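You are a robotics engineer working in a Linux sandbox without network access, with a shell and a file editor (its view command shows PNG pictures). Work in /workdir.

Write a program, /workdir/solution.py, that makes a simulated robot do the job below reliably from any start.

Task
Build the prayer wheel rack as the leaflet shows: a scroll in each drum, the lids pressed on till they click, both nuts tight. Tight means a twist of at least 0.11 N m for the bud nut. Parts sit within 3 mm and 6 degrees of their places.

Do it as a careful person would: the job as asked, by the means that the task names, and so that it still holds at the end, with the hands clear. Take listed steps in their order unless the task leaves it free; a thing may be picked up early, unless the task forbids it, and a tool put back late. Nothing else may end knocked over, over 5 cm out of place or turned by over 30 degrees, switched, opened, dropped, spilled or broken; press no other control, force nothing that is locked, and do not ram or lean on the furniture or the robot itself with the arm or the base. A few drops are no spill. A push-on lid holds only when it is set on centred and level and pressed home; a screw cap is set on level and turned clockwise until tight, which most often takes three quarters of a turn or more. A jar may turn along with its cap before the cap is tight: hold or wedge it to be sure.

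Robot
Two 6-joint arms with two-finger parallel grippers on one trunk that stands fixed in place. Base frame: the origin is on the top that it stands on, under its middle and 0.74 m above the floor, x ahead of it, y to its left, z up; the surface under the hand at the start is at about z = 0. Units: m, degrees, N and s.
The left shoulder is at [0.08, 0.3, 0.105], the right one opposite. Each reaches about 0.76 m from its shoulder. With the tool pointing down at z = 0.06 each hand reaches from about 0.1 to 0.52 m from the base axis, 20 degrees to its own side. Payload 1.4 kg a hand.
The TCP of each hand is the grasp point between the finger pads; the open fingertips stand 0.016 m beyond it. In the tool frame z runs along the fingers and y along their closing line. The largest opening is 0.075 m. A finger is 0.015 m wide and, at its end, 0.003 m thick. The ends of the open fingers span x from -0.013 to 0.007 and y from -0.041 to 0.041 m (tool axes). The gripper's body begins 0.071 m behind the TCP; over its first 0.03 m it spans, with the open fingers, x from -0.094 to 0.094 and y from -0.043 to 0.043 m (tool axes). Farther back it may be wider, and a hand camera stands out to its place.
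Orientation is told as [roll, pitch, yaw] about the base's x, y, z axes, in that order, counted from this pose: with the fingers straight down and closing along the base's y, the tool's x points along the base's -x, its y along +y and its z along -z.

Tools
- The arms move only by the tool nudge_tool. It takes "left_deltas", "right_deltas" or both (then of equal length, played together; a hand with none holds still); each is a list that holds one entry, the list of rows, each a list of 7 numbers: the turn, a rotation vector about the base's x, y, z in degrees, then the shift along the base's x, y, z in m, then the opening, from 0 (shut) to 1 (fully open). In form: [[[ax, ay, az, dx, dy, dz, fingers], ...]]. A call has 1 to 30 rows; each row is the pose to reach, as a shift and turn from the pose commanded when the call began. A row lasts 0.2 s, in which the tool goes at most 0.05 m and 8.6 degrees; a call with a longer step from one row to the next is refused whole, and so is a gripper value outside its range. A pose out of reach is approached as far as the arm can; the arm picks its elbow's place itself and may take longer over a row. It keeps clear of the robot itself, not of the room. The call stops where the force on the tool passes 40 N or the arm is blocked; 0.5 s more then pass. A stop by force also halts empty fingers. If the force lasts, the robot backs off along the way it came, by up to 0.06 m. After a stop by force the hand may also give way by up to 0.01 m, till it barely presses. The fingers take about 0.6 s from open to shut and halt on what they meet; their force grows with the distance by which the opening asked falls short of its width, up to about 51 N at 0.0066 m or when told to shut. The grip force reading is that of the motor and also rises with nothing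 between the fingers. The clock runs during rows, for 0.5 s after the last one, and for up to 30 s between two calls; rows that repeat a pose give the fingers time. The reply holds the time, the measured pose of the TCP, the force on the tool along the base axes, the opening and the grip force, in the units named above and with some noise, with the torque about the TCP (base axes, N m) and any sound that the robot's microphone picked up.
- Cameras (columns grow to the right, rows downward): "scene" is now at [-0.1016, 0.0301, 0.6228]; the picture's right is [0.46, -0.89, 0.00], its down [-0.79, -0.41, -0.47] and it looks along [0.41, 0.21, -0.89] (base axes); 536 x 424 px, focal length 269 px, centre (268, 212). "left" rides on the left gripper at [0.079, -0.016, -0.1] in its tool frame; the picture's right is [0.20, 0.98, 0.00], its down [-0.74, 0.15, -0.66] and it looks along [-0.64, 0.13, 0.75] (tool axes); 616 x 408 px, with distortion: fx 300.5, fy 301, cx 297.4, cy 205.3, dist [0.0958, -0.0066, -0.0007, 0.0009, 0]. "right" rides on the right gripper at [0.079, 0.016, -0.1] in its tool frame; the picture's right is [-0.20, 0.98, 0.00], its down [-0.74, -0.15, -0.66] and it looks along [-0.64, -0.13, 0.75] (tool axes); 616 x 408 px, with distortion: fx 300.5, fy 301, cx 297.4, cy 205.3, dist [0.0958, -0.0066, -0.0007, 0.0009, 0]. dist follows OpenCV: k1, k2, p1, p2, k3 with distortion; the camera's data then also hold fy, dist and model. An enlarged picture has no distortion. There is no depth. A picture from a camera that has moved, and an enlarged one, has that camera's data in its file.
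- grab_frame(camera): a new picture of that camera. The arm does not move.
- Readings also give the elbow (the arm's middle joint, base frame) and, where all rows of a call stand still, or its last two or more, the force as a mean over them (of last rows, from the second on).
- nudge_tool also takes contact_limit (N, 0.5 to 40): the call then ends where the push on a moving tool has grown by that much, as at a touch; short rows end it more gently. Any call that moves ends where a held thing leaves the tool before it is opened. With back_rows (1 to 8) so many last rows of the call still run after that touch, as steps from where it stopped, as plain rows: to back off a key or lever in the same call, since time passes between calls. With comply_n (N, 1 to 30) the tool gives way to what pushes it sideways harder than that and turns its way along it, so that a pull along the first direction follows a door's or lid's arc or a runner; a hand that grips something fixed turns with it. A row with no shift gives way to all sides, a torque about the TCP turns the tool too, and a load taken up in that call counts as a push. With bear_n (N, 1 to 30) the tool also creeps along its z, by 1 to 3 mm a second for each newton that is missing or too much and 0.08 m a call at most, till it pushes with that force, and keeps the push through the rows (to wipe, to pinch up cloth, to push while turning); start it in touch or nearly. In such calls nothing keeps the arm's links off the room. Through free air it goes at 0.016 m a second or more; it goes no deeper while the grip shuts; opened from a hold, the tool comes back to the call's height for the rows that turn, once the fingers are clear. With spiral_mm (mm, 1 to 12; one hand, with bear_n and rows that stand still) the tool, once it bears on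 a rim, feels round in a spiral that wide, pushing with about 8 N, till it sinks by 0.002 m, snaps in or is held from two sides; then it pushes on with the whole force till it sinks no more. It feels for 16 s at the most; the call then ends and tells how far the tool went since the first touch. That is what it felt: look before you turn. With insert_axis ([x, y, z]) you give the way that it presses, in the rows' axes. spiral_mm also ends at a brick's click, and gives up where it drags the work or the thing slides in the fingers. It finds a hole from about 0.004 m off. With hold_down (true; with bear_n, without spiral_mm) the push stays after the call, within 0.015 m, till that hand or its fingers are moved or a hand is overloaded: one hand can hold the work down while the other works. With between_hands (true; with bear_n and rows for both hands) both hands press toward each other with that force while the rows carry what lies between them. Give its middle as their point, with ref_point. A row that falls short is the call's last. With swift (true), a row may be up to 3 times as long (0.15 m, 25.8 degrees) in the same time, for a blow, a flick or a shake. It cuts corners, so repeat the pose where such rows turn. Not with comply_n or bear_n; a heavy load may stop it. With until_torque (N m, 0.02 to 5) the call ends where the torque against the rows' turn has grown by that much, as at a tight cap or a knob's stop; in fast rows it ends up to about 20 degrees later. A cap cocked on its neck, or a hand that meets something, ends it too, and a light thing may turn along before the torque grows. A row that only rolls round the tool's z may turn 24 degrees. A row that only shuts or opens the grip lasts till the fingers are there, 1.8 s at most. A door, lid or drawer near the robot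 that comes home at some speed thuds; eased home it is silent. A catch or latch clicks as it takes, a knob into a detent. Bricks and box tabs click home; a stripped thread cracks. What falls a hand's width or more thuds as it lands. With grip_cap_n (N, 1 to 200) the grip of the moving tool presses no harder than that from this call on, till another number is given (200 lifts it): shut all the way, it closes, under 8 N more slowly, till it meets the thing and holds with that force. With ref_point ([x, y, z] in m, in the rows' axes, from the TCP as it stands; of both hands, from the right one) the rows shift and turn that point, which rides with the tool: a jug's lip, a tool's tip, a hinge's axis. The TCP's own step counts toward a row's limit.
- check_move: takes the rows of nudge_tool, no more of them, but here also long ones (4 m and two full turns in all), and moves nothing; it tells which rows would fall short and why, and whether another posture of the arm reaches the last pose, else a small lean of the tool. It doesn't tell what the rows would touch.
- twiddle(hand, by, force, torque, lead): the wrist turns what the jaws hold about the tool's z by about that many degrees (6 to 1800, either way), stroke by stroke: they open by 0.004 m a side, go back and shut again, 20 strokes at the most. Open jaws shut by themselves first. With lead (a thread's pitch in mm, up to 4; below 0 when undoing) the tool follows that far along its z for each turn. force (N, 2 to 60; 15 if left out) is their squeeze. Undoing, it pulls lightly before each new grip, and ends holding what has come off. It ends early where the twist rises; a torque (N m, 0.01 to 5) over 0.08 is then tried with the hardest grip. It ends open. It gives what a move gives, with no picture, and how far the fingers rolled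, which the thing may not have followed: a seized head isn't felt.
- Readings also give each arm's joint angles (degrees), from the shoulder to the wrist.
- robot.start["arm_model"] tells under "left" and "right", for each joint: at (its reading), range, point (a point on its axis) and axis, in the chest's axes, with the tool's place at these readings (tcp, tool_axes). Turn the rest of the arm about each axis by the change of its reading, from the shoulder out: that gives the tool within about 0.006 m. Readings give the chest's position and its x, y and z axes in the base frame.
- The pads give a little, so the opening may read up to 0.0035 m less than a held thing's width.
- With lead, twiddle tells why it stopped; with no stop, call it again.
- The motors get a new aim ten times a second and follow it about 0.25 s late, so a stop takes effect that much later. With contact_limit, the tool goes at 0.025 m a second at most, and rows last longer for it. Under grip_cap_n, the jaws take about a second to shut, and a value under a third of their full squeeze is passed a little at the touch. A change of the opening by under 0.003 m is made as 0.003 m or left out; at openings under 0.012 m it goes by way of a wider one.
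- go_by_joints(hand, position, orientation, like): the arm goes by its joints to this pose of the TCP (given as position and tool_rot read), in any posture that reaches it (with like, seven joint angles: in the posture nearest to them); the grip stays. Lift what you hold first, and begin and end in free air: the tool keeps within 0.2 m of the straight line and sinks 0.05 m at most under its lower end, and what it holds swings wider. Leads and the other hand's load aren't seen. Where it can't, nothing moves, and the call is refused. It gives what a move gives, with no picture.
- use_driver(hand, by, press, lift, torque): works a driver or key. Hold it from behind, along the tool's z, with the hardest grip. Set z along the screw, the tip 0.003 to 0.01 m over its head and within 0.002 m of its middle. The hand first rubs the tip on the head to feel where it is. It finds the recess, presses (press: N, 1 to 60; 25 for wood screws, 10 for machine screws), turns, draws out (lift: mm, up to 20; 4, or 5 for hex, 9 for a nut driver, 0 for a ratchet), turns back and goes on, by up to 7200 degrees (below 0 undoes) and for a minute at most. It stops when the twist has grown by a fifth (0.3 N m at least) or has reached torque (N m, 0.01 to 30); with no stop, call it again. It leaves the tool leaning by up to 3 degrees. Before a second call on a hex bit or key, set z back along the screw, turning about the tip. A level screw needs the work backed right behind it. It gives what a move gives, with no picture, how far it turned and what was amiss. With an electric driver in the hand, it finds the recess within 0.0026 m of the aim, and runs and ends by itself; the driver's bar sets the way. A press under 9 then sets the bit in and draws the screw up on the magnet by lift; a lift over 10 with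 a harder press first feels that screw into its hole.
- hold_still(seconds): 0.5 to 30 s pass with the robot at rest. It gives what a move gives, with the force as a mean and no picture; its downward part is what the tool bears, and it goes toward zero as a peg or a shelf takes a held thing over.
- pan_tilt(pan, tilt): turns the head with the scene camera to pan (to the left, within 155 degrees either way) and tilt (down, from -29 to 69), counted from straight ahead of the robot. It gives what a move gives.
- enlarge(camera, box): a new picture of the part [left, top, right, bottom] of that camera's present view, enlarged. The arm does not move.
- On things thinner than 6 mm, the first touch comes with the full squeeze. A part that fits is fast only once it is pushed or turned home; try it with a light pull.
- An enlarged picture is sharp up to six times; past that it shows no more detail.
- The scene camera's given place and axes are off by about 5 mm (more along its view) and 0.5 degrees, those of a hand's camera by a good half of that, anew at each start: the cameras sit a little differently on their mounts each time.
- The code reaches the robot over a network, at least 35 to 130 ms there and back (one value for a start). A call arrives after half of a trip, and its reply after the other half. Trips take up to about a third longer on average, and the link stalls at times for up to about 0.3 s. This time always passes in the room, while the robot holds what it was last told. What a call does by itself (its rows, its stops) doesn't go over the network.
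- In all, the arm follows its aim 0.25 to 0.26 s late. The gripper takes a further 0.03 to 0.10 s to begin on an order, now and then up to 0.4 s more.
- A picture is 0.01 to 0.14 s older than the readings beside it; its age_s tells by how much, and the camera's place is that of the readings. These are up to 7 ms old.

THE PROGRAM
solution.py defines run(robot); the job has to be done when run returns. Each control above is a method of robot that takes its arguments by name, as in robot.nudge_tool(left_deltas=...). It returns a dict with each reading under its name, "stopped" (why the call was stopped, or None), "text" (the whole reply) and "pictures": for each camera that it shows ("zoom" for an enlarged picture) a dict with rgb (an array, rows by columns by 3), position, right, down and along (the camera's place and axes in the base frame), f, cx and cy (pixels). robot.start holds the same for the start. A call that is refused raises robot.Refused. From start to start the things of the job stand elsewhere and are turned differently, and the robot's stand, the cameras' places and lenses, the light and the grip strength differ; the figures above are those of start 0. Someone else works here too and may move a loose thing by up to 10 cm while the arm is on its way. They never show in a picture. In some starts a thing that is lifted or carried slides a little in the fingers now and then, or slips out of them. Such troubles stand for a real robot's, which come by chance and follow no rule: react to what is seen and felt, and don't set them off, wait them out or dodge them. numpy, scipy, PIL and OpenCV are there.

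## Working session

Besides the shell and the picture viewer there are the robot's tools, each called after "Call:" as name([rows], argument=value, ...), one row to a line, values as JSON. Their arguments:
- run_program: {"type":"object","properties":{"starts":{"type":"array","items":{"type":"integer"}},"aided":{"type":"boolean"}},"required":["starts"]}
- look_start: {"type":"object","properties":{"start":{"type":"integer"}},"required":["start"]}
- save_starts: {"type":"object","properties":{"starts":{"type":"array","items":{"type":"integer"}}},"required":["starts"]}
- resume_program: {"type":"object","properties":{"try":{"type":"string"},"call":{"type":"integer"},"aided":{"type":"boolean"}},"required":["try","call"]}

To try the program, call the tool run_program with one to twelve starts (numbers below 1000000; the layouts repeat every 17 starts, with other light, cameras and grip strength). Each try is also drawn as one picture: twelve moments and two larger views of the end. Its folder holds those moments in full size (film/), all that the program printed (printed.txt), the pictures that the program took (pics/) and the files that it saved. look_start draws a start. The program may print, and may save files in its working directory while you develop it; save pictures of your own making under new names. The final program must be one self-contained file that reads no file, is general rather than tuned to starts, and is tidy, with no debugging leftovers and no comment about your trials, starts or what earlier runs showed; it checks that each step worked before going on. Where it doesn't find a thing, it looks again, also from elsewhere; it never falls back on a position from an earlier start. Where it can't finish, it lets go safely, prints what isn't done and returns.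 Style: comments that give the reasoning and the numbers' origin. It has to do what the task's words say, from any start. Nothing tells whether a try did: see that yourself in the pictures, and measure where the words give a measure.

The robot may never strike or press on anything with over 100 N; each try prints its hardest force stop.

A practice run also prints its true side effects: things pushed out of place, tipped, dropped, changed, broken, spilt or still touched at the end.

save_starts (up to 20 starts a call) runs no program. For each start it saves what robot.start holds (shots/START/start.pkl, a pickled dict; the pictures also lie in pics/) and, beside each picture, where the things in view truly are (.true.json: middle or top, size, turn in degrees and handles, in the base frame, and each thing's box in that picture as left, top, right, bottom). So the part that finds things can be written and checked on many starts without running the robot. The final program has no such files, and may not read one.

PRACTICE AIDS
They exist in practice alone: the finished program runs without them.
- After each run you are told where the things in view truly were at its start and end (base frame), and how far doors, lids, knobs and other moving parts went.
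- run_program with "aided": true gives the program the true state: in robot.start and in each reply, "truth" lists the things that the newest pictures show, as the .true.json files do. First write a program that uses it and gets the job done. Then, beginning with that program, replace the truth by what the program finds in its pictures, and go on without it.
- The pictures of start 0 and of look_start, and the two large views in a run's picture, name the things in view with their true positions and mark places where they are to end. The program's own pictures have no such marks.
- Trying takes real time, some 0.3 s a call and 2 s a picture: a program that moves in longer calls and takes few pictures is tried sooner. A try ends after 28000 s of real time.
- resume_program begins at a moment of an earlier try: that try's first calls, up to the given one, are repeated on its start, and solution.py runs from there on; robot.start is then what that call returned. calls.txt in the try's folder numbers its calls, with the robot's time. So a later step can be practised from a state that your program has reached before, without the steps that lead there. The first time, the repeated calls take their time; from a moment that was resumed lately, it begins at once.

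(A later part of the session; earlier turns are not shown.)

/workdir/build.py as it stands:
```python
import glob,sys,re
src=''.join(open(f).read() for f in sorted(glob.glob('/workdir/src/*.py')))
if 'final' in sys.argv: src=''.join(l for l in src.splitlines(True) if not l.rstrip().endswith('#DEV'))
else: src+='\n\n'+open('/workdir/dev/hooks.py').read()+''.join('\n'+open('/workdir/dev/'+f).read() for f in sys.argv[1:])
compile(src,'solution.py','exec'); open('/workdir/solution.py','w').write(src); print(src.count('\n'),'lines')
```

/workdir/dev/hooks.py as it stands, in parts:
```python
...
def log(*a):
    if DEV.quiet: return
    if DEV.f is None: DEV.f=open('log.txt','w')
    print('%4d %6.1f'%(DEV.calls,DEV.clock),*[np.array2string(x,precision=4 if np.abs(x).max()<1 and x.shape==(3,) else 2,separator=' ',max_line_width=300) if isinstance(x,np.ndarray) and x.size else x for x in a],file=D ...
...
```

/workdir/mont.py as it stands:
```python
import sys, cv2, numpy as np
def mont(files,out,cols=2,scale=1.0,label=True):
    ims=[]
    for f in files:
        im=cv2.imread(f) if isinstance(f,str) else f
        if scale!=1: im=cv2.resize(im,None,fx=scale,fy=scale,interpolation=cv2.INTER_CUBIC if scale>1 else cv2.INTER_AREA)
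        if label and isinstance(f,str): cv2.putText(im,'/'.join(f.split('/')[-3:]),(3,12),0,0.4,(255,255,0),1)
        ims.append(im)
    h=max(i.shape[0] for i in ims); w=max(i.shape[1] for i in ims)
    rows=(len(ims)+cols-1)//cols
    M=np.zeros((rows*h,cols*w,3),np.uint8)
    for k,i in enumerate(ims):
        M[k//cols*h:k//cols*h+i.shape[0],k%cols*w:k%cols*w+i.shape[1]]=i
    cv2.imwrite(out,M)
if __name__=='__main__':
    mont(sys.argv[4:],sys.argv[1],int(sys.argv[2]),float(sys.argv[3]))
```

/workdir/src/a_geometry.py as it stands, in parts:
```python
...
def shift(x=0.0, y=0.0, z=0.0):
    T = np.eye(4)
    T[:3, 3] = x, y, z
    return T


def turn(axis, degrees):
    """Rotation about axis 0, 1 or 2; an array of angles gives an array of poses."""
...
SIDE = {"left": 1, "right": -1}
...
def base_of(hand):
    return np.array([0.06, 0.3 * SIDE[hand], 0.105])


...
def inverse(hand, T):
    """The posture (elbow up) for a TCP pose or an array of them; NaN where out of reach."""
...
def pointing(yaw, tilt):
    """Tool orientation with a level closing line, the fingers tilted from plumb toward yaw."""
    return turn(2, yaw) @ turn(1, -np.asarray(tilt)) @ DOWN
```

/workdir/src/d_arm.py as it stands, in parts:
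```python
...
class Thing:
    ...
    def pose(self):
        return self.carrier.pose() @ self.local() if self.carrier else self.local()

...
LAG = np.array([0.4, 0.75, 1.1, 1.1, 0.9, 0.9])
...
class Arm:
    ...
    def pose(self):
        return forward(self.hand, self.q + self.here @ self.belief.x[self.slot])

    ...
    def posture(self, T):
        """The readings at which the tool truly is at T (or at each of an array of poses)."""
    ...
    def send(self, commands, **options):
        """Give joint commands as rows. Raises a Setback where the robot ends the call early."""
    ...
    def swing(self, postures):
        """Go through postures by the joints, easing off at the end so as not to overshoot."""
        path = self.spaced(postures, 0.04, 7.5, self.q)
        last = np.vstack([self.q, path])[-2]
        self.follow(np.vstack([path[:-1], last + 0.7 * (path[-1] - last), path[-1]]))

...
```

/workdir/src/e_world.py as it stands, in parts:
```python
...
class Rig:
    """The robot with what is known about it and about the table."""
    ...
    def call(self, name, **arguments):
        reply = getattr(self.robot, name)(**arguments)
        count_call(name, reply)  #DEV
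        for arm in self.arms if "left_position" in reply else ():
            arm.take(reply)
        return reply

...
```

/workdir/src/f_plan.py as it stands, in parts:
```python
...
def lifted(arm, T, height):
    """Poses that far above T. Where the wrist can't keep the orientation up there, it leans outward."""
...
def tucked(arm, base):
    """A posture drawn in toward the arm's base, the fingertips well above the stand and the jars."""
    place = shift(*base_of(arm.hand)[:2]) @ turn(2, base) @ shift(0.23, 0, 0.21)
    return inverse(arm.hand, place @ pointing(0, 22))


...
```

View /workdir/runs/012_start1/film.png

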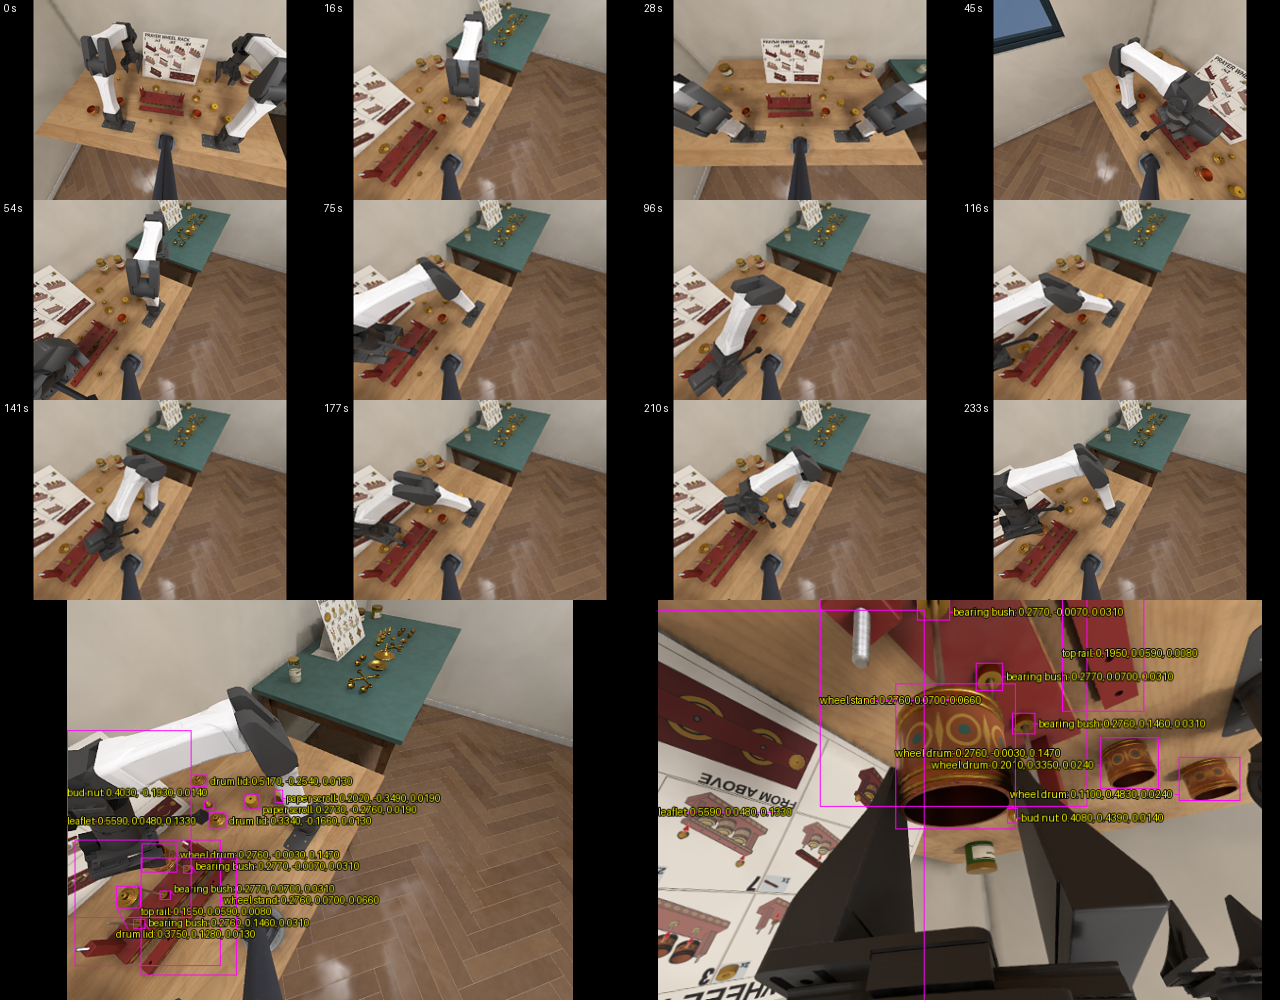

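```bash
cd /workdir && git add -A src dev/*.py build.py mont.py >/dev/null 2>&1; git -c user.name=me -c user.email=me@x commit -qm "state after run 012"; awk '$1>=120' runs/012_start1/log.txt | grep -v "like\|fit fingers\|scene OK\|found\| thing \|travel\|calib" | cut -c1-220 | sed -n 1,70p; ls runs/012_start1/fits | grep jpg | tr '\n' ' '
```

```text
 120   82.1 follow right miss [0.27 0.13 0.37 0.   0.05 0.12] mm [ 0.6   1.19 -2.3 ] way [-1.  1. -1. -1.  1.  1.]
 120   82.1 CHECKPOINT bush real 112
 120   82.1 TRUTH  stand [276.  70.  66.]
 120   82.1 PLAN bush [0.1183 0.1151 0.    ] 76 right grasp 6 facing 7 cost 1.23 take 0.27 give 0.85 None
 121   90.7 follow right miss [ 0.01 -0.24 -0.06  0.18  0.09 -0.  ] mm [-0.4 -0.2  1.7] way [-1.  1.  1. -1.  1.  1.]
 122   90.7 fit bush right OK share 0.85 n 81 maha 2.2 d [ 0.32  0.04  0.06 -0.48  6.45  2.51] sd [0.1879 0.7415 0.7052]
 123   92.7 follow right miss [ 0.28 -0.06 -0.26  0.41  0.08 -0.06] mm [-2.16  0.34  1.31] way [ 1.  1.  1. -1.  0. -1.]
 124   92.7 fit bush right OK share 0.83 n 81 maha 4.1 d [ 0.12 -0.06  0.24 -2.75  1.3   0.76] sd [0.1757 0.6635 0.4247]
 124   92.7 align bush 0 off 0.33 [ 0.13 -0.17 -0.02 -0.41  0.45 -0.85]
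 125   94.1 follow right miss [-0.03 -0.2   0.21  0.21 -0.16 -0.03] mm [ 0.26 -1.9   0.  ] way [ 1.  1.  1. -1. -1.  0.]
 126   94.1 fit bush right OK share 0.81 n 81 maha 0.8 d [ 0.16 -0.08 -0.06  0.76  0.86  0.39] sd [0.1765 0.6388 0.3208]
 126   94.1 align bush 0 off 1.32 [ 0.37 -0.    0.07  0.51  2.55 -0.16]
 127   95.4 trim right asked [ 0.    0.17  0.   -0.68  0.    0.  ] got [ 0.03 -0.06  0.11 -0.15 -0.   -0.03]
 128   96.4 trim right asked [ 0.    0.18  0.   -0.66  0.    0.  ] got [-0.    0.02 -0.03  0.02  0.06 -0.09]
 129   97.4 trim right asked [ 0.    0.17  0.   -0.64 -0.17  0.  ] got [ 0.05  0.01 -0.01 -0.01 -0.12 -0.04]
 130   97.4 fit bush right OK share 0.80 n 81 maha 1.3 d [ 0.13 -0.04  0.04 -0.34  0.52 -0.03] sd [0.1607 0.564  0.2827]
 130   97.4 align bush 1 off 1.42 [ 0.39 -0.04  0.2   0.59  2.73 -0.26]
 131   98.7 trim right asked [ 0.    0.2   0.   -0.74  0.    0.  ] got [-0.02  0.04 -0.06  0.03  0.11  0.02]
 132   99.7 trim right asked [ 0.    0.19 -0.   -0.69  0.    0.26] got [ 0.04 -0.03  0.1  -0.16  0.02  0.23]
 133  100.7 trim right asked [ 0.    0.17 -0.   -0.63 -0.14  0.  ] got [ 0.05  0.03 -0.04  0.   -0.04  0.14]
 134  100.7 fit bush right OK share 0.81 n 81 maha 0.7 d [ 0.12  0.01  0.   -0.37  0.51 -0.06] sd [0.1538 0.5329 0.2657]
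 134  100.7 align bush 2 off 1.36 [ 0.42  0.1  -0.24  0.58  2.58 -0.29]
 136  104.8 follow right miss [-0.04  0.97  0.34 -0.23 -0.2  -0.07] mm [ 0.34 -2.51 -8.1 ] way [ 0. -1. -1.  1.  0.  0.]
 137  104.8 fit bush right OK share 0.73 n 61 maha 22.8 d [ 0.07 -1.29  0.06 -5.21 -0.51 -2.27] sd [0.8021 0.1633 0.4439]
 138  106.4 follow right miss [-0.12  0.13  0.29 -0.33  0.04  0.12] mm [ 0.77 -0.44 -2.09] way [ 0. -1. -1.  1.  0.  0.]
 138  106.4 put_on bush 76 facing 29 drop 0.004 cost 0.82
 139  109.2 follow right miss [-0.27 -0.66  0.44 -0.34 -0.26  0.  ] mm [ 2.53 -1.67  3.42] way [-1.  1. -1.  1.  1.  1.]
 140  109.2 fit bush right OK share 0.72 n 63 maha 2.0 d [ 0.21  1.    0.01 -1.05  0.1   0.54] sd [0.6843 0.1444 0.3703]
 140  109.2 fit stand right OK share 0.87 n 118 maha 3.3 d [ 0.26 -0.15 -0.77  0.09  2.16  2.41] sd [0.7461 0.508  0.677 ]
 141  111.3 follow right miss [-0.19  0.83  0.29 -0.36  0.58 -0.25] mm [ 0.29  0.98 -7.75] way [-1. -1.  1. -1.  1. -1.]
 142  111.3 fit bush right OK share 0.71 n 65 maha 3.0 d [ 0.1   0.62 -0.01 -1.15  0.26  0.61] sd [0.6149 0.1356 0.3198]
 142  111.3 fit stand right OK share 0.77 n 117 maha 5.3 d [ 0.22 -0.05  0.48  0.98 -1.37 -0.93] sd [0.5788 0.3973 0.6312]
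 142  111.3 align stand 0 off 3.20 [ 0.98 -0.96  0.65  1.59  1.15  5.37]
 143  112.7 follow right miss [ 0.01  0.73 -0.41  0.18 -0.02  0.08] mm [ 0.46  0.76 -3.98] way [ 0. -1.  1. -1.  0.  1.]
 144  113.7 trim right asked [ 0.   -0.63  0.18  0.    0.    0.  ] got [-0.02 -1.08  0.67 -0.42  0.03  0.09]
 145  114.8 trim right asked [ 0.    0.22  0.    0.    0.   -0.25] got [ 0.07  0.36  0.12 -0.02 -0.19 -0.28]
 146  115.8 trim right asked [ 0.   -0.23  0.    0.    0.    0.  ] got [-0.09 -0.26  0.38 -0.51  0.15 -0.42]
 147  115.8 fit bush right OK share 0.73 n 67 maha 2.2 d [ 0.08  0.76 -0.   -0.92  0.13  0.45] sd [0.555  0.1259 0.2828]
 147  115.8 fit stand right OK share 0.77 n 110 maha 0.8 d [-0.05 -0.17  0.    0.83 -1.06 -0.21] sd [0.6514 0.4797 0.6557]
 147  115.8 align stand 1 off 1.56 [ 0.63 -0.41  0.53  1.02  0.8   0.79]
 148  117.1 trim right asked [ 0.    0.   -0.   -0.25  0.    0.6 ] got [-0.06  0.04 -0.07 -0.35  0.07  0.74]
 149  118.2 trim right asked [ 0.    0.    0.    0.    0.   -0.76] got [ 0.04  0.   -0.02 -0.32 -0.01 -0.9 ]
 150  119.2 trim right asked [ 0.   -0.38  0.6   0.    0.    0.6 ] got [ 0.02 -0.04  0.13  0.01 -0.04  0.63]
 151  119.2 fit bush right OK share 0.76 n 68 maha 1.5 d [ 0.01  0.3  -0.   -0.69  0.07  0.36] sd [0.5054 0.1172 0.2548]
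 151  119.2 fit stand right OK share 0.75 n 110 maha 0.2 d [-0.02  0.06  0.1  -0.45 -0.25 -0.02] sd [0.5618 0.4315 0.5275]
 151  119.2 align stand 2 off 1.44 [ 0.36  0.01  0.25 -0.45 -1.18 -0.37]
 152  121.1 follow right miss [ 0.14  0.52 -0.06 -0.1  -0.06  0.22] mm [-0.34  1.07 -3.84] way [ 0. -1.  1. -1.  1.  1.]
 153  121.1 fit bush right OK share 0.81 n 58 maha 1.3 d [ 0.13  0.13 -0.   -0.47  0.04  0.33] sd [0.4713 0.1137 0.2398]
 153  121.1 fit stand right OK share 0.75 n 125 maha 1.0 d [-0.04 -0.08  0.13 -0.45  0.55  0.54] sd [0.3878 0.3185 0.3633]
 153  121.1 threaded [ 0.1   0.54  0.17  1.34  0.18 -4.22]
 153  121.1 CHECKPOINT threaded real 157
 153  121.1 TRUTH  stand [276.  70.  66.] ; g bush [275. 146. 107.]
 154  123.8 follow right miss [ 0.2   0.08 -0.2   0.02 -0.08 -0.08] mm [-0.93  1.4   0.4 ] way [ 0.  1.  1. -1.  0. -1.]
 156  127.5 follow right miss [-0.12 -0.52  0.46 -0.54  0.03  0.02] mm [1.09 0.02 2.4 ] way [ 0.  1. -1.  1.  0.  0.]
 157  127.5 fit stand right OK share 0.79 n 124 maha 1.9 d [-0.06 -0.22 -0.31  2.75 -1.43  1.27] sd [0.6812 0.49   0.5735]
 157  127.5 fit bush right BAD share 0.00 n 0 maha 0.0 d [-0. -0.  0.  0.  0.  0.] sd [0.9023 0.5507 0.8787]
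 157  127.5 SEATED bush 76 False [76.   0.  26.5]
 157  127.5 CHECKPOINT bush real 163
 157  127.5 TRUTH  stand [276.  70.  66.] ; g bush [276. 146.  31.]
 157  127.5 PLAN bush [ 0.1263 -0.0122  0.    ] 0 right grasp 6 facing 6 cost 1.22 take 0.27 give 0.85 None
 158  132.5 follow right miss [ 0.21 -1.83  0.29 -0.12 -0.36  0.09] mm [0.1  0.03 6.75] way [ 1. -1.  1. -1. -1. -1.]
 159  132.5 fit bush right OK share 0.81 n 81 maha 0.6 d [ 0.01  0.15  0.09 -2.34  0.34  0.17] sd [0.2784 0.603  0.6711]
 160  134.6 follow right miss [ 0.16  0.53 -0.05  0.06  0.23 -0.18] mm [-1.71 -0.14 -2.12] way [ 1.  1.  1. -1.  1. -1.]
 161  134.6 fit bush right OK share 0.82 n 81 maha 1.2 d [-0.   -0.02  0.16 -1.5   0.55 -0.22] sd [0.3011 0.6163 0.4111]
 161  134.6 align bush 0 off 0.68 [ 0.42 -0.48  0.03  0.55  0.68  2.19]
 162  136.0 follow right miss [ 0.11  0.08 -0.4   1.07 -0.03 -0.2 ] mm [-1.18 -1.8   0.52] way [ 1.  1.  1. -1. -1.  0.]
 163  136.0 fit bush right OK share 0.78 n 81 maha 0.9 d [ 0.18 -0.14  0.    0.45  1.14  0.4 ] sd [0.2871 0.5763 0.3174]
 163  136.0 align bush 0 off 1.77 [ 0.87 -0.45  0.08  1.76  2.89 -0.24]
 164  137.2 trim right asked [ 0.    0.33  0.   -0.91 -0.35  0.  ] got [ 0.11  0.06 -0.05 -0.01 -0.14 -0.1 ]
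 165  138.2 trim right asked [ 0.    0.31 -0.   -0.84 -0.4   0.  ] got [ 0.04 -0.06  0.05 -0.09 -0.01 -0.03]
0007.jpg 0008.jpg 0009.jpg 0010.jpg 0011.jpg 0012.jpg 0013.jpg 0015.jpg 0018.jpg 0020.jpg 0022.jpg 0038.jpg 0040.jpg 0041.jpg 0042.jpg 0043.jpg 0049.jpg 0060.jpg 0067.jpg 0069.jpg 0071.jpg 0073.jpg 0079.jpg 0094.jpg 0115.jpg 0117.jpg 0119.jpg 0122.jpg 0124.jpg 0126.jpg 0130.jpg 0134.jpg 0137.jpg 0140.jpg 0142.jpg 0147.jpg 0151.jpg 0153.jpg 0157.jpg 0159.jpg 0161.jpg 0163.jpg 0167.jpg 0171.jpg 0175.jpg 0178.jpg 0181.jpg 0183.jpg 0187.jpg 0190.jpg 0192.jpg 0196.jpg 0198.jpg 0200.jpg 0202.jpg 0206.jpg 0209.jpg 0212.jpg 0214.jpg 0216.jpg 0220.jpg 0222.jpg 0224.jpg 0226.jpg 0229.jpg 0232.jpg 0234.jpg 0239.jpg 0241.jpg 0243.jpg bash: git: command not found
```

```bash
cd /workdir && mkdir -p bak && cp -r src bak/src_012 && cd runs/012_start1/fits && python /workdir/mont.py /tmp/m.png 3 0.55 0122.jpg 0126.jpg 0147.jpg 0153.jpg 0222.jpg 0226.jpg 0229.jpg 0239.jpg 0241.jpg; awk '$1>=220' ../log.txt | grep -v "like\|fit fingers\|scene OK\|found\| thing \|travel\|calib\|trim" | cut -c1-200
```

```text
 220  202.7 fit stand right OK share 0.78 n 252 maha 0.9 d [-0.15  0.2   0.13 -0.   -1.07 -0.32] sd [0.4971 0.1303 0.3847]
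 220  202.7 fit bush right OK share 0.81 n 38 maha 0.3 d [-0.11  0.    0.01  0.11 -0.27  0.12] sd [0.4893 0.1573 0.75  ]
 220  202.7 SEATED bush -76 True [-75.97  -0.25  26.63]
 220  202.7 CHECKPOINT drum real 253
 220  202.7 TRUTH  stand [276.  70.  66.] ; g bush [277.  -7.  31.] ; g bush [276. 146.  31.] ; g bush [277.  70.  31.]
 220  202.7 PLAN drum [ 0.2001 -0.1579  0.    ] -76 right grasp 5 facing 0 cost 0.52 take 0.17 give 0.31 None
 221  208.4 follow right miss [ 0.52 -1.    0.14 -0.26 -0.22  0.03] mm [-0.27  1.23  2.42] way [ 1. -1.  1. -1. -1. -1.]
 222  208.4 fit drum right OK share 0.63 n 184 maha 8.9 d [-0.29  0.36  0.23 -6.21 -2.42  3.61] sd [0.258  0.1405 0.2495]
 223  210.1 follow right miss [ 0.25  0.79 -0.05  0.09  0.38 -0.35] mm [-1.76  1.21 -2.16] way [ 1.  1.  1. -1.  1. -1.]
 224  210.1 fit drum right OK share 0.58 n 205 maha 2.5 d [-0.36  0.26  0.13 -1.81 -1.01 -0.59] sd [0.2342 0.1198 0.1851]
 224  210.1 align drum 0 off 0.87 [-0.06 -0.64  0.11  0.88 -1.48  1.93]
 225  212.0 follow right miss [ 0.2   0.54 -0.15  0.11 -0.06  0.11] mm [-0.468   0.1098 -0.8752] way [ 0.  1.  1. -1. -1.  1.]
 226  212.0 fit drum right OK share 0.56 n 209 maha 1.4 d [-0.24  0.16  0.05 -0.57 -0.67 -1.05] sd [0.2331 0.1038 0.1324]
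 226  212.0 align drum 0 off 0.56 [ 0.34 -0.27 -0.25  0.9  -0.01 -0.33]
 228  216.1 follow right miss [-0.08 -0.15  0.05  0.51  0.13  0.01] mm [-1.73 -1.62  0.18] way [ 0. -1. -1.  1.  0.  0.]
 229  216.1 fit drum right OK share 0.52 n 191 maha 2.8 d [ 0.18  0.34 -0.01  0.19  0.63  1.43] sd [0.3007 0.1256 0.1476]
 230  217.8 follow right miss [-0.12 -0.22  0.07 -0.05  0.03  0.25] mm [ 0.1499 -0.4278  0.3292] way [ 0. -1. -1.  1.  0.  0.]
 230  217.8 put_on drum -76 facing 28 drop 0.0 cost 0.34
 231  221.6 follow right miss [ 0.22 -0.02  0.67  0.47  0.03  0.29] mm [-3.47 -2.3  -2.92] way [-1.  1.  1.  1.  1.  1.]
 232  221.6 fit drum right OK share 0.54 n 190 maha 0.4 d [ 0.06 -0.11 -0.    0.05  0.08  0.08] sd [0.2295 0.1063 0.1177]
 232  221.6 fit stand right OK share 0.78 n 171 maha 1.0 d [ 0.05  0.07 -0.22 -1.84 -2.14 -1.57] sd [0.558  0.2011 0.6395]
 233  223.7 follow right miss [0.11 0.5  0.25 0.36 0.35 0.07] mm [-2.51 -0.4  -4.06] way [-1. -1.  1. -1.  0.  0.]
 234  223.7 fit drum right OK share 0.54 n 189 maha 0.9 d [ 0.1   0.09  0.   -0.14  0.12  0.14] sd [0.2118 0.0996 0.1106]
 234  223.7 fit stand right OK share 0.74 n 158 maha 1.4 d [ 0.17 -0.18 -0.06  0.51  0.73 -0.13] sd [0.4253 0.1545 0.4905]
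 234  223.7 align stand 0 off 3.85 [ 0.88 -0.92 -0.35  2.89  1.29  3.3 ]
 235  225.0 follow right miss [ 0.09  0.45  0.11  0.31 -0.44 -0.42] mm [-0.58 -1.35 -3.2 ] way [ 0. -1.  1. -1. -1. -1.]
 239  228.1 fit drum right OK share 0.52 n 188 maha 0.1 d [-0.02 -0.01  0.    0.04 -0.03  0.  ] sd [0.2092 0.1067 0.1098]
 239  228.1 fit stand right OK share 0.75 n 206 maha 2.0 d [-0.28  0.01 -0.04 -0.49 -1.65 -0.25] sd [0.3995 0.1608 0.4486]
 239  228.1 align stand 1 off 1.64 [-0.45 -0.14  2.01  1.42 -0.08 -0.62]
 241  229.5 fit drum right OK share 0.53 n 190 maha 0.1 d [-0.04 -0.01  0.    0.02 -0.05  0.  ] sd [0.2025 0.1018 0.108 ]
 241  229.5 fit stand right OK share 0.75 n 203 maha 0.7 d [ 0.03 -0.   -0.05  0.21  0.33  0.03] sd [0.378  0.1451 0.4001]
 241  229.5 align stand 2 off 0.66 [-0.31  0.44  0.5  -0.34  0.36 -0.13]
 242  231.4 follow right miss [ 0.11 -1.69 -0.53 -0.21  0.1  -0.  ] mm [ 0.31  1.86 12.39] way [ 0.  0.  1. -1.  1.  1.]
 243  231.4 fit drum right BAD share 0.36 n 194 maha 5.0 d [-0.02 -0.46  0.   -0.11 -0.14 -0.31] sd [0.1806 0.1108 0.127 ]
 243  231.4 fit drum right OK share 0.54 n 196 maha 1.1 d [ 0.17  5.11 -0.   -2.32 -0.12 -0.36] sd [0.2495 0.133  0.1209]
 243  231.4 fit stand right OK share 0.78 n 209 maha 1.1 d [ 0.16  0.13  0.15 -0.11  1.32 -0.47] sd [0.4239 0.1506 0.424 ]
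 243  231.4 threaded [-0.53  2.57 -0.03  1.37 -0.24 13.6 ]
 244  233.3 follow right miss [ 0.19  0.13  0.33 -0.22  0.07 -0.16] mm [-1.23  0.84 -2.25] way [-1. -1.  1. -1.  1.  1.]
```

View /tmp/m.png

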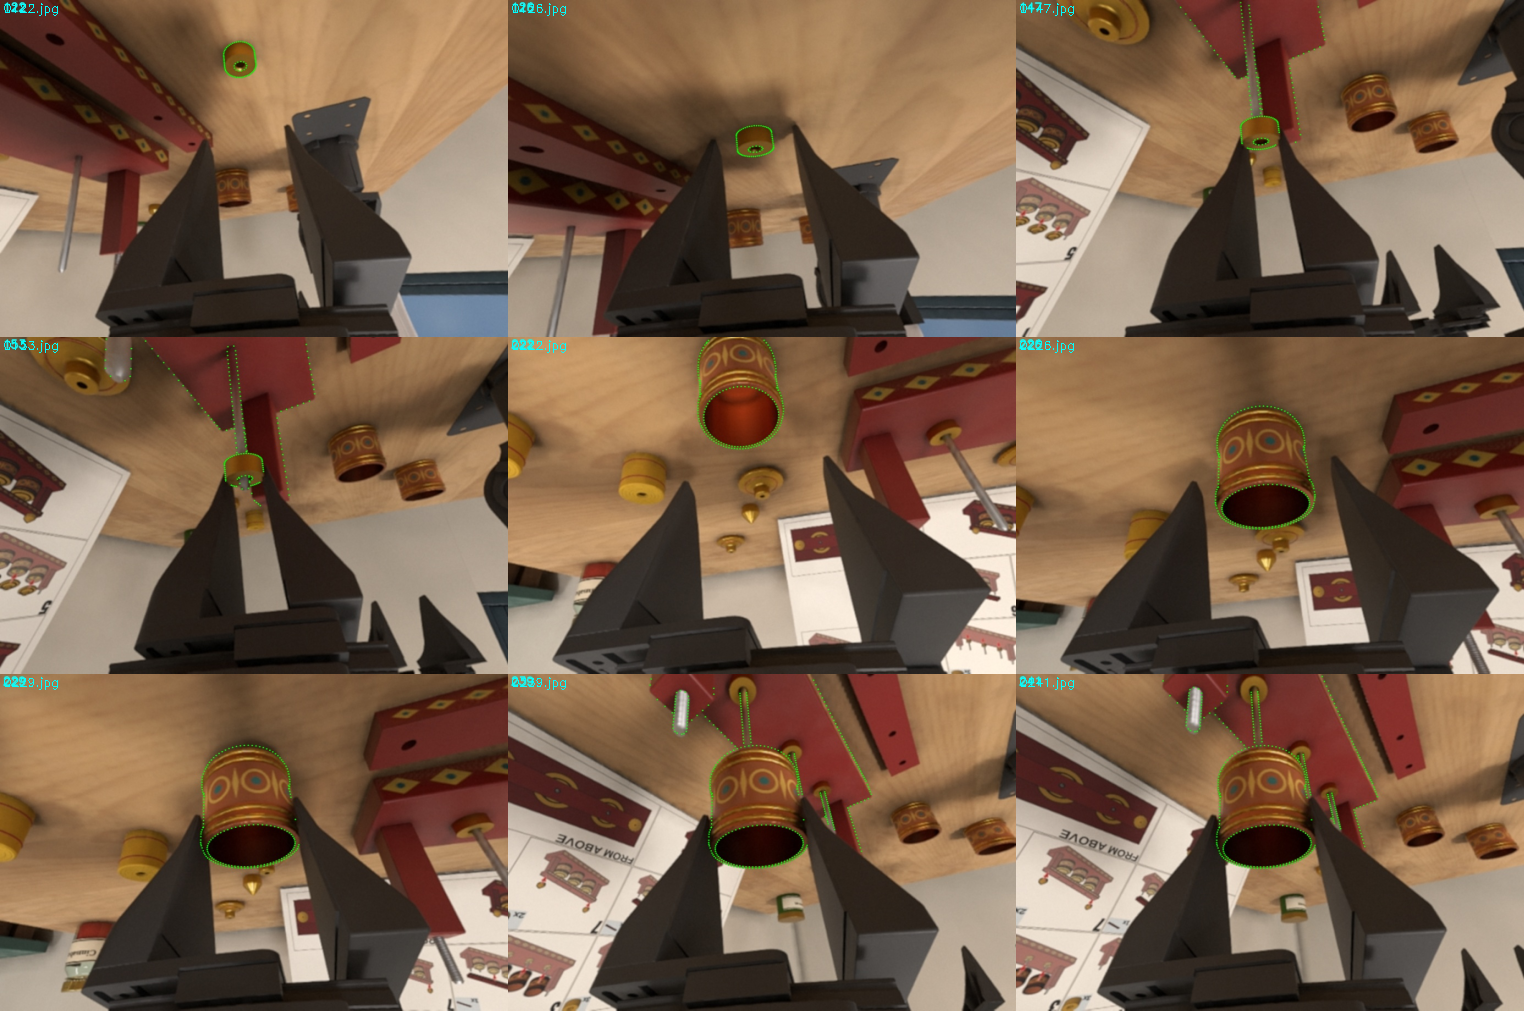

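```bash
cd /workdir && cat > dev/x_fric.py <<'EOF'
def run(robot):
    rig=Rig(robot); out=[]
    rng=np.random.default_rng(0)
    for arm in rig.arms:
        start = arm.pose()
        arm.swing([arm.posture(lifted(arm, shift(*-0.08 * (start[:3, 3] - base_of(arm.hand))) @ start, 0.05)), tucked(arm, arm.q[0]), tucked(arm, 60 * SIDE[arm.hand])])
    for arm in rig.arms[::-1]:
        def rec(tag,r): out.append((arm.hand,tag,arm.command.copy(),arm.q.copy(),r['clock'],r[arm.hand+'_ft_force'],r[arm.hand+'_torque'],r.get(arm.hand+'_mean force')))
        for k,(r,z,tilt) in enumerate([(0.40,0.2,28),(0.25,0.17,15)] if arm.hand=='right' else [(0.33,0.19,25)]):
            def at(h): return inverse(arm.hand,shift(*base_of(arm.hand)[:2])@turn(2,-25*SIDE[arm.hand])@shift(r,0,z+h)@pointing(-20*SIDE[arm.hand],tilt))
            q=at(0); up=at(0.02)-q; s=-np.sign(up+1e-9); log(arm.hand,q,up)
            back=-s*np.maximum(np.abs(up),0)-s*(2*LAG+0.9)
            arm.swing([tucked(arm,q[0]),q+back])
            def approach(c,tag,n=3,hold=1):
                rec(tag,arm.send([c+back]*2+[c+back*(1-t) for t in np.linspace(0,1,n+1)[1:]]+[c]*hold))
            approach(q,'A%d'%k)
            for i in range(3): rec('creep%d'%k,rig.call('hold_still',seconds=1.5))
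            for i in range(3): approach(q,'B%d'%k)
            for i in range(4): approach(q+rng.uniform(-.5,.5,6),'C%d'%k)
            approach(q,'B%d'%k)
            for i in range(6): rec('D%d'%k,arm.send([arm.command+0.2*s]*2))
            for i in range(10): rec('E%d'%k,arm.send([arm.command-0.5*s]*2))
            for i in range(10): rec('F%d'%k,arm.send([arm.command+0.5*s]*2))
        arm.swing([tucked(arm,arm.q[0]),tucked(arm, 60 * SIDE[arm.hand])])
    _pk.dump(out,open('fric.pkl','wb'))
EOF
python build.py x_fric.py
```

```text
1593 lines
```

Call:
run_program(starts=[1,20])

```text
start 1: the program ran to its end; ended at 178 s after 121 calls; force stops 0; side effects: none; picture: runs/013_start1/film.png
truly, at the start (base frame, m): wheel stand middle [0.276, 0.07, 0.066], turned -90.0 degrees; wheel drum middle [0.201, 0.335, 0.024], turned -49.0 degrees; paper scroll middle [0.401, 0.543, 0.019], turned 147.0 degrees; bearing bush middle [0.118, 0.113, 0.005], turned 10.0 degrees; wheel drum middle [0.11, 0.483, 0.024], turned 135.0 degrees; paper scroll middle [0.273, -0.276, 0.019], turned 119.0 degrees; bearing bush middle [0.126, -0.015, 0.005], turned -129.0 degrees; wheel drum middle [0.198, -0.161, 0.024], turned 4.0 degrees; paper scroll middle [0.202, -0.349, 0.019], turned 65.0 degrees; top rail middle [0.195, 0.059, 0.008], turned -89.0 degrees; drum lid middle [0.375, 0.128, 0.013], turned -180.0 degrees; drum lid middle [0.334, -0.166, 0.013], turned -34.0 degrees; drum lid middle [0.517, -0.254, 0.013], turned -170.0 degrees; bud nut middle [0.408, 0.439, 0.014], turned -23.0 degrees; bud nut middle [0.403, -0.193, 0.014], turned -98.0 degrees; lid middle [0.545, -0.53, 0.104], turned -90.0 degrees
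truly, at the end (base frame, m): wheel stand middle [0.276, 0.07, 0.066], turned -90.0 degrees; wheel drum middle [0.201, 0.335, 0.024], turned -49.0 degrees; paper scroll middle [0.401, 0.543, 0.019], turned 147.0 degrees; bearing bush middle [0.118, 0.113, 0.005], turned 10.0 degrees; paper scroll middle [0.273, -0.276, 0.019], turned 119.0 degrees; bearing bush middle [0.126, -0.015, 0.005], turned -129.0 degrees; wheel drum middle [0.198, -0.161, 0.024], turned 4.0 degrees; paper scroll middle [0.202, -0.349, 0.019], turned 65.0 degrees; top rail middle [0.195, 0.059, 0.008], turned -89.0 degrees; drum lid middle [0.375, 0.128, 0.013], turned -180.0 degrees; drum lid middle [0.334, -0.166, 0.013], turned -34.0 degrees; drum lid middle [0.517, -0.254, 0.013], turned -170.0 degrees; bud nut middle [0.408, 0.439, 0.014], turned -23.0 degrees; bud nut middle [0.403, -0.193, 0.014], turned -98.0 degrees; lid middle [0.545, -0.53, 0.104], turned -90.0 degrees; cinnabar jar middle [0.545, -0.53, 0.054], turned -90.0 degrees

start 20: the program ran to its end; ended at 177 s after 121 calls; force stops 0; side effects: none; picture: runs/013_start20/film.png
truly, at the start (base frame, m): wheel stand middle [0.297, -0.235, 0.066], turned -90.0 degrees; bearing bush middle [0.376, -0.192, 0.005], turned 137.0 degrees; wheel drum middle [0.355, -0.027, 0.024], turned -137.0 degrees; paper scroll middle [0.342, 0.115, 0.019], turned -10.0 degrees; bearing bush middle [0.435, -0.002, 0.005], turned -71.0 degrees; wheel drum middle [0.469, -0.187, 0.024], turned 49.0 degrees; paper scroll middle [0.096, -0.165, 0.019], turned 37.0 degrees; bearing bush middle [0.171, -0.484, 0.005], turned -59.0 degrees; wheel drum middle [0.101, -0.489, 0.024], turned -111.0 degrees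; paper scroll middle [0.409, -0.489, 0.019], turned 164.0 degrees; top rail middle [0.207, -0.225, 0.008], turned -95.0 degrees; drum lid middle [0.171, 0.084, 0.013], turned 148.0 degrees; drum lid middle [0.357, -0.587, 0.013], turned -15.0 degrees; drum lid middle [0.252, -0.664, 0.013], turned -65.0 degrees; bud nut middle [0.057, -0.061, 0.014], turned 114.0 degrees; bud nut middle [0.15, -0.672, 0.014], turned 157.0 degrees
truly, at the end (base frame, m): wheel stand middle [0.297, -0.235, 0.066], turned -90.0 degrees; wheel drum middle [0.355, -0.027, 0.024], turned -137.0 degrees; paper scroll middle [0.342, 0.115, 0.019], turned -10.0 degrees; bearing bush middle [0.435, -0.002, 0.005], turned -71.0 degrees; wheel drum middle [0.469, -0.187, 0.024], turned 49.0 degrees; paper scroll middle [0.096, -0.165, 0.019], turned 37.0 degrees; wheel drum middle [0.101, -0.489, 0.024], turned -111.0 degrees; paper scroll middle [0.409, -0.489, 0.019], turned 164.0 degrees; top rail middle [0.207, -0.225, 0.008], turned -95.0 degrees; drum lid middle [0.171, 0.084, 0.013], turned 148.0 degrees; drum lid middle [0.357, -0.587, 0.013], turned -15.0 degrees; drum lid middle [0.252, -0.664, 0.013], turned -65.0 degrees; bud nut middle [0.057, -0.061, 0.014], turned 114.0 degrees; bud nut middle [0.15, -0.672, 0.014], turned 157.0 degrees
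```

```bash
cd /workdir && cat > dev/t24.py <<'EOF'
exec(open('/workdir/dev/lib.py').read())
np.set_printoptions(precision=2,suppress=True,formatter={'float':'{:5.2f}'.format})
for run in sys.argv[1:]:
    out=pickle.load(open('runs/%s/fric.pkl'%run,'rb')); print(open('runs/%s/log.txt'%run).read().count('TEXT'))
    prev=None
    for h,tag,c,q,t,f,tq,mf in out[:int(os.environ.get('N',76))]:
        print(h[0],'%6s'%tag,'lead',c-q,'dq',q-prev if prev is not None else '',np.round(f,1)); prev=q
EOF
python dev/t24.py 013_start1; grep -v "follow\|TEXT" runs/013_start1/log.txt
```

```text
9
r     A0 lead [-0.47 -1.36  0.94 -1.13 -0.65 -0.92] dq  [ 4.10  2.50  2.90]
r creep0 lead [-0.51 -1.32  0.88 -0.96 -0.53 -0.77] dq [ 0.04 -0.04  0.06 -0.18 -0.12 -0.15] [ 5.30  2.20  2.80]
r creep0 lead [-0.51 -1.32  0.88 -0.96 -0.53 -0.77] dq [ 0.00  0.00  0.00  0.00  0.00  0.00] [ 4.80  2.30  3.30]
r creep0 lead [-0.51 -1.32  0.88 -0.96 -0.53 -0.77] dq [ 0.00  0.00  0.00  0.00  0.00  0.00] [ 4.70  1.90  2.50]
r     B0 lead [-0.47 -1.16  0.63 -0.89 -0.60 -0.72] dq [-0.04 -0.15  0.24 -0.07  0.07 -0.05] [ 5.10  2.20  4.40]
r     B0 lead [-0.51 -1.20  0.61 -0.68 -0.53 -0.67] dq [ 0.04  0.04  0.03 -0.20 -0.07 -0.06] [ 4.60  3.40  3.40]
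r     B0 lead [-0.44 -1.23  0.69 -0.77 -0.61 -0.64] dq [-0.06  0.03 -0.08  0.09  0.08 -0.03] [ 4.70  2.30  3.80]
r     C0 lead [-0.42 -1.46  1.00 -1.22 -0.71 -0.86] dq [ 0.12 -0.00 -0.77 -0.03  0.42  0.64] [ 5.30  2.40  4.30]
r     C0 lead [-0.44 -1.26  0.77 -0.88 -0.62 -0.82] dq [-0.01  0.26  0.73  0.58 -0.08 -0.96] [ 6.00  1.50  4.00]
r     C0 lead [-0.46 -0.96  0.25 -0.53 -0.57 -0.86] dq [ 0.27 -0.99  0.71 -1.12 -0.00  0.58] [ 5.00  2.40  2.90]
r     C0 lead [-0.27 -1.74  1.32 -1.31 -0.80 -0.91] dq [-0.75  1.17 -1.77  0.73  0.03  0.15] [ 4.10  1.10  3.70]
r     B0 lead [-0.34 -1.41  0.85 -1.01 -0.70 -1.04] dq [ 0.27 -0.25  0.94  0.08 -0.26 -0.01] [ 5.00  2.80  3.90]
r     D0 lead [-0.51 -1.57  1.11 -0.95 -0.54 -0.85] dq [-0.03 -0.04 -0.06 -0.26 -0.36 -0.39] [ 5.40  3.40  3.50]
r     D0 lead [-0.61 -1.40  1.03 -0.88 -0.36 -0.63] dq [-0.10 -0.37  0.27 -0.27 -0.38 -0.42] [ 5.90  3.20  4.60]
r     D0 lead [-0.60 -1.15  0.48 -0.46 -0.27 -0.43] dq [-0.21 -0.45  0.75 -0.62 -0.29 -0.40] [ 5.80  2.60  4.70]
r     D0 lead [-0.44 -1.40  0.74 -0.58 -0.52 -0.66] dq [-0.35  0.05 -0.06 -0.08  0.06  0.03] [ 3.50  3.00  3.00]
r     D0 lead [-0.46 -1.38  0.81 -0.64 -0.69 -0.81] dq [-0.18 -0.22  0.14 -0.14 -0.03 -0.05] [ 5.80  3.30  3.10]
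r     D0 lead [-0.42 -1.26  0.74 -0.59 -0.65 -0.73] dq [-0.24 -0.32  0.27 -0.25 -0.24 -0.28] [ 5.10  2.30  4.10]
r     E0 lead [-0.07 -0.82  0.26 -0.07 -0.18 -0.27] dq [ 0.15  0.06 -0.03 -0.02  0.02  0.04] [ 1.70  0.10  0.80]
r     E0 lead [ 0.32 -0.40 -0.02  0.26  0.19  0.14] dq [ 0.11  0.09 -0.21  0.17  0.14  0.09] [-0.50 -1.60 -1.70]
r     E0 lead [ 0.47  0.21 -0.67  0.79  0.67  0.60] dq [ 0.36 -0.12  0.15 -0.03  0.02  0.04] [ 0.40  0.00  0.20]
r     E0 lead [ 0.29  0.63 -1.03  1.14  0.92  0.97] dq [ 0.67  0.08 -0.14  0.15  0.25  0.13] [-2.50 -1.60 -2.50]
r     E0 lead [ 0.34  1.13 -1.52  1.22  0.92  1.19] dq [ 0.46  0.00 -0.01  0.42  0.51  0.28] [-4.90 -2.70 -4.40]
r     E0 lead [ 0.30  1.10 -1.59  1.11  0.97  1.06] dq [ 0.54  0.53 -0.43  0.61  0.44  0.63] [-4.50 -3.30 -3.20]
r     E0 lead [ 0.43  0.97 -1.28  0.74  0.83  0.95] dq [ 0.36  0.63 -0.80  0.87  0.64  0.61] [-4.90 -2.90 -5.20]
r     E0 lead [ 0.32  1.00 -1.40  0.88  0.78  1.02] dq [ 0.61  0.47 -0.38  0.37  0.55  0.43] [-5.70 -1.40 -4.80]
r     E0 lead [ 0.27  1.09 -1.53  1.14  0.89  1.15] dq [ 0.55  0.41 -0.38  0.24  0.38  0.37] [-5.20 -2.50 -3.80]
r     E0 lead [ 0.36  1.05 -1.47  1.10  0.98  1.20] dq [ 0.41  0.54 -0.56  0.54  0.41  0.46] [-5.30 -2.30 -3.90]
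r     F0 lead [-0.08  0.60 -1.09  0.65  0.46  0.65] dq [-0.06 -0.06  0.12 -0.05  0.02  0.05] [-3.20 -0.70 -4.20]
r     F0 lead [-0.32  0.16 -0.70  0.23  0.01  0.28] dq [-0.26 -0.06  0.11 -0.08 -0.06 -0.13] [-1.90 -0.50 -1.20]
r     F0 lead [-0.38 -0.27 -0.39 -0.04 -0.50 -0.15] dq [-0.44 -0.07  0.19 -0.23  0.01 -0.07] [ 1.50  1.40  1.90]
r     F0 lead [-0.49 -0.77  0.15 -0.58 -0.46 -0.63] dq [-0.39 -0.00 -0.04  0.03 -0.54 -0.02] [ 1.20  0.90  0.70]
r     F0 lead [-0.49 -1.23  0.56 -0.83 -0.54 -0.55] dq [-0.50 -0.04  0.09 -0.25 -0.42 -0.58] [ 4.20  2.20  3.80]
r     F0 lead [-0.54 -1.11  0.45 -0.38 -0.59 -0.56] dq [-0.45 -0.62  0.61 -0.94 -0.45 -0.49] [ 5.00  3.30  3.60]
r     F0 lead [-0.48 -1.28  0.56 -0.46 -0.74 -0.69] dq [-0.56 -0.33  0.39 -0.42 -0.35 -0.37] [ 5.70  3.10  3.80]
r     F0 lead [-0.69 -1.33  0.55 -0.66 -0.33 -0.69] dq [-0.29 -0.45  0.51 -0.30 -0.91 -0.50] [ 4.40  2.10  3.20]
r     F0 lead [-0.51 -1.81  1.25 -1.28 -0.56 -0.80] dq [-0.68 -0.02 -0.20  0.11 -0.27 -0.39] [ 5.20  2.60  3.20]
r     F0 lead [-0.49 -1.46  0.89 -0.84 -0.57 -0.80] dq [-0.52 -0.85  0.86 -0.94 -0.50 -0.50] [ 4.60  2.70  2.70]
r     A1 lead [-0.56 -0.88  0.82 -0.89 -0.55 -0.61] dq [ 3.34 -22.59 28.38  7.04 -3.91  0.68] [ 2.80  1.10  3.50]
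r creep1 lead [-0.63 -0.80  0.74 -0.61 -0.39 -0.42] dq [ 0.07 -0.08  0.08 -0.28 -0.16 -0.19] [ 3.20  2.00  2.70]
r creep1 lead [-0.63 -0.80  0.74 -0.61 -0.39 -0.42] dq [ 0.00  0.00  0.00  0.00  0.00  0.00] [ 3.30  1.70  3.10]
r creep1 lead [-0.63 -0.80  0.74 -0.61 -0.39 -0.42] dq [ 0.00  0.00  0.00  0.00  0.00  0.00] [ 2.50  2.00  3.30]
r     B1 lead [-0.37 -0.78  0.68 -0.82 -0.74 -0.88] dq [-0.26 -0.02  0.05  0.21  0.35  0.46] [ 2.20  1.70  3.10]
r     B1 lead [-0.55 -0.96  1.04 -1.09 -0.45 -0.72] dq [ 0.17  0.18 -0.35  0.27 -0.30 -0.16] [ 3.00  2.20  3.00]
r     B1 lead [-0.48 -0.73  0.80 -0.91 -0.53 -0.78] dq [-0.07 -0.23  0.24 -0.19  0.08  0.05] [ 2.80  1.80  3.20]
r     C1 lead [-0.48 -0.80  0.65 -0.70 -0.66 -0.68] dq [ 0.12 -0.05  0.64  0.27  0.32  0.05] [ 3.40  1.40  2.70]
r     C1 lead [-0.44 -0.66  0.75 -0.85 -0.50 -0.88] dq [ 0.03 -0.13 -0.96 -0.10 -0.32 -0.13] [ 3.40  1.80  2.50]
r     C1 lead [-0.55 -0.59  0.71 -0.72 -0.53 -0.64] dq [-0.09  0.43  0.83 -0.49  0.07 -0.23] [ 2.00  2.10  2.20]
r     C1 lead [-0.54 -0.63  0.82 -0.94 -0.62 -0.80] dq [ 0.09 -0.51 -0.64  0.75 -0.25  0.45] [ 3.60  1.20  3.00]
r     B1 lead [-0.39 -0.93  0.89 -0.93 -0.61 -0.87] dq [-0.24  0.46  0.03 -0.40  0.27 -0.05] [ 3.30  2.20  2.70]
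r     D1 lead [-0.47 -0.95  0.82 -0.76 -0.34 -0.48] dq [-0.12 -0.18  0.27 -0.37 -0.48 -0.59] [ 3.00  1.50  2.50]
r     D1 lead [-0.44 -0.88  0.91 -0.80 -0.55 -0.68] dq [-0.23 -0.27  0.12 -0.16  0.01  0.01] [ 2.90  1.80  2.90]
r     D1 lead [-0.65 -0.89  0.86 -0.74 -0.48 -0.76] dq [ 0.01 -0.19  0.25 -0.26 -0.28 -0.12] [ 2.50  2.50  3.20]
r     D1 lead [-0.38 -0.62  0.62 -0.54 -0.66 -0.69] dq [-0.46 -0.47  0.44 -0.40 -0.02 -0.27] [ 1.70  1.10  2.70]
r     D1 lead [-0.58 -0.65  0.58 -0.56 -0.55 -0.80] dq [-0.01 -0.17  0.25 -0.18 -0.31 -0.10] [ 2.20  1.40  2.00]
r     D1 lead [-0.78 -0.69  0.67 -0.57 -0.35 -0.39] dq [ 0.01 -0.15  0.10 -0.19 -0.40 -0.60] [ 2.30  2.30  4.10]
r     E1 lead [-0.34 -0.13  0.10 -0.11  0.02 -0.04] dq [ 0.06 -0.06  0.07  0.03  0.13  0.14] [ 0.70 -1.10 -0.10]
r     E1 lead [ 0.09  0.27 -0.28  0.25  0.45  0.43] dq [ 0.07  0.10 -0.12  0.15  0.07  0.04] [-0.90 -0.10 -1.20]
r     E1 lead [ 0.34  0.51 -0.67  0.61  0.72  0.85] dq [ 0.25  0.27 -0.11  0.14  0.23  0.07] [-1.80 -1.50 -2.20]
r     E1 lead [ 0.08  0.62 -1.23  0.85  1.03  1.26] dq [ 0.77  0.39  0.06  0.26  0.19  0.09] [-3.20 -1.70 -2.70]
r     E1 lead [ 0.13  0.65 -1.38  0.95  0.93  1.18] dq [ 0.45  0.47 -0.35  0.41  0.59  0.58] [-1.90 -2.30 -3.30]
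r     E1 lead [ 0.40  0.87 -1.53  0.96  0.64  0.89] dq [ 0.22  0.28 -0.35  0.49  0.80  0.79] [-3.20 -1.50 -3.20]
r     E1 lead [ 0.12  0.46 -1.18  0.56  0.90  1.09] dq [ 0.78  0.90 -0.86  0.91  0.24  0.30] [-3.40 -1.80 -3.60]
r     E1 lead [ 0.36  0.62 -1.43  0.86  0.92  1.33] dq [ 0.27  0.34 -0.24  0.20  0.48  0.26] [-2.50 -1.90 -3.60]
r     E1 lead [ 0.31  0.83 -1.63  0.93  0.75  1.05] dq [ 0.54  0.28 -0.30  0.43  0.67  0.78] [-2.80 -1.30 -3.40]
r     E1 lead [ 0.02  0.68 -1.30  0.85  1.10  1.11] dq [ 0.79  0.65 -0.83  0.59  0.15  0.43] [-3.00 -1.30 -3.60]
r     F1 lead [-0.21  0.27 -0.92  0.48  0.57  0.65] dq [-0.27 -0.08  0.12 -0.14  0.03 -0.03] [-2.10 -0.10 -3.10]
r     F1 lead [-0.36 -0.30 -0.43  0.08  0.10  0.30] dq [-0.35  0.07  0.01 -0.10 -0.03 -0.15] [-0.90  0.60 -0.80]
r     F1 lead [-0.66 -0.80  0.07 -0.38 -0.31 -0.19] dq [-0.20  0.00 -0.00 -0.04 -0.09 -0.01] [-0.20  0.40  0.20]
r     F1 lead [-0.49 -0.90  0.49 -0.73 -0.73 -0.43] dq [-0.67 -0.41  0.08 -0.15 -0.08 -0.26] [ 2.80  1.20  0.60]
r     F1 lead [-0.64 -1.02  0.89 -0.69 -0.54 -0.70] dq [-0.35 -0.37  0.10 -0.54 -0.68 -0.23] [ 2.50  2.50  2.50]
r     F1 lead [-0.79 -0.64  0.83 -0.71 -0.43 -0.49] dq [-0.35 -0.88  0.56 -0.48 -0.61 -0.71] [ 3.20  3.00  2.80]
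r     F1 lead [-0.65 -1.04  1.16 -1.00 -0.57 -0.63] dq [-0.65 -0.10  0.17 -0.21 -0.36 -0.36] [ 3.40  2.10  3.70]
r     F1 lead [-0.68 -0.82  0.86 -0.66 -0.48 -0.64] dq [-0.47 -0.71  0.80 -0.85 -0.59 -0.49] [ 3.80  1.90  2.80]
r     F1 lead [-0.61 -1.11  1.04 -0.78 -0.51 -0.61] dq [-0.57 -0.22  0.32 -0.38 -0.47 -0.54] [ 2.70  1.90  3.40]
r     F1 lead [-0.61 -0.71  0.73 -0.57 -0.54 -0.65] dq [-0.50 -0.90  0.81 -0.71 -0.47 -0.46] [ 3.00  1.20  3.50]
   2    7.9 right [22.89 15.29 71.37 67.11 10.18 19.74] [ 0.    1.82 -7.21  5.39  0.    0.  ]
  41   62.5 right [ 24.96  -7.91 100.89  72.9    5.09  19.41] [ 0.    0.98 -5.51  4.53  0.    0.  ]
  81  119.4 left [-23.03   1.49  88.92  66.2   -9.1  -20.09] [ 0.    1.24 -6.01  4.77  0.    0.  ]
```

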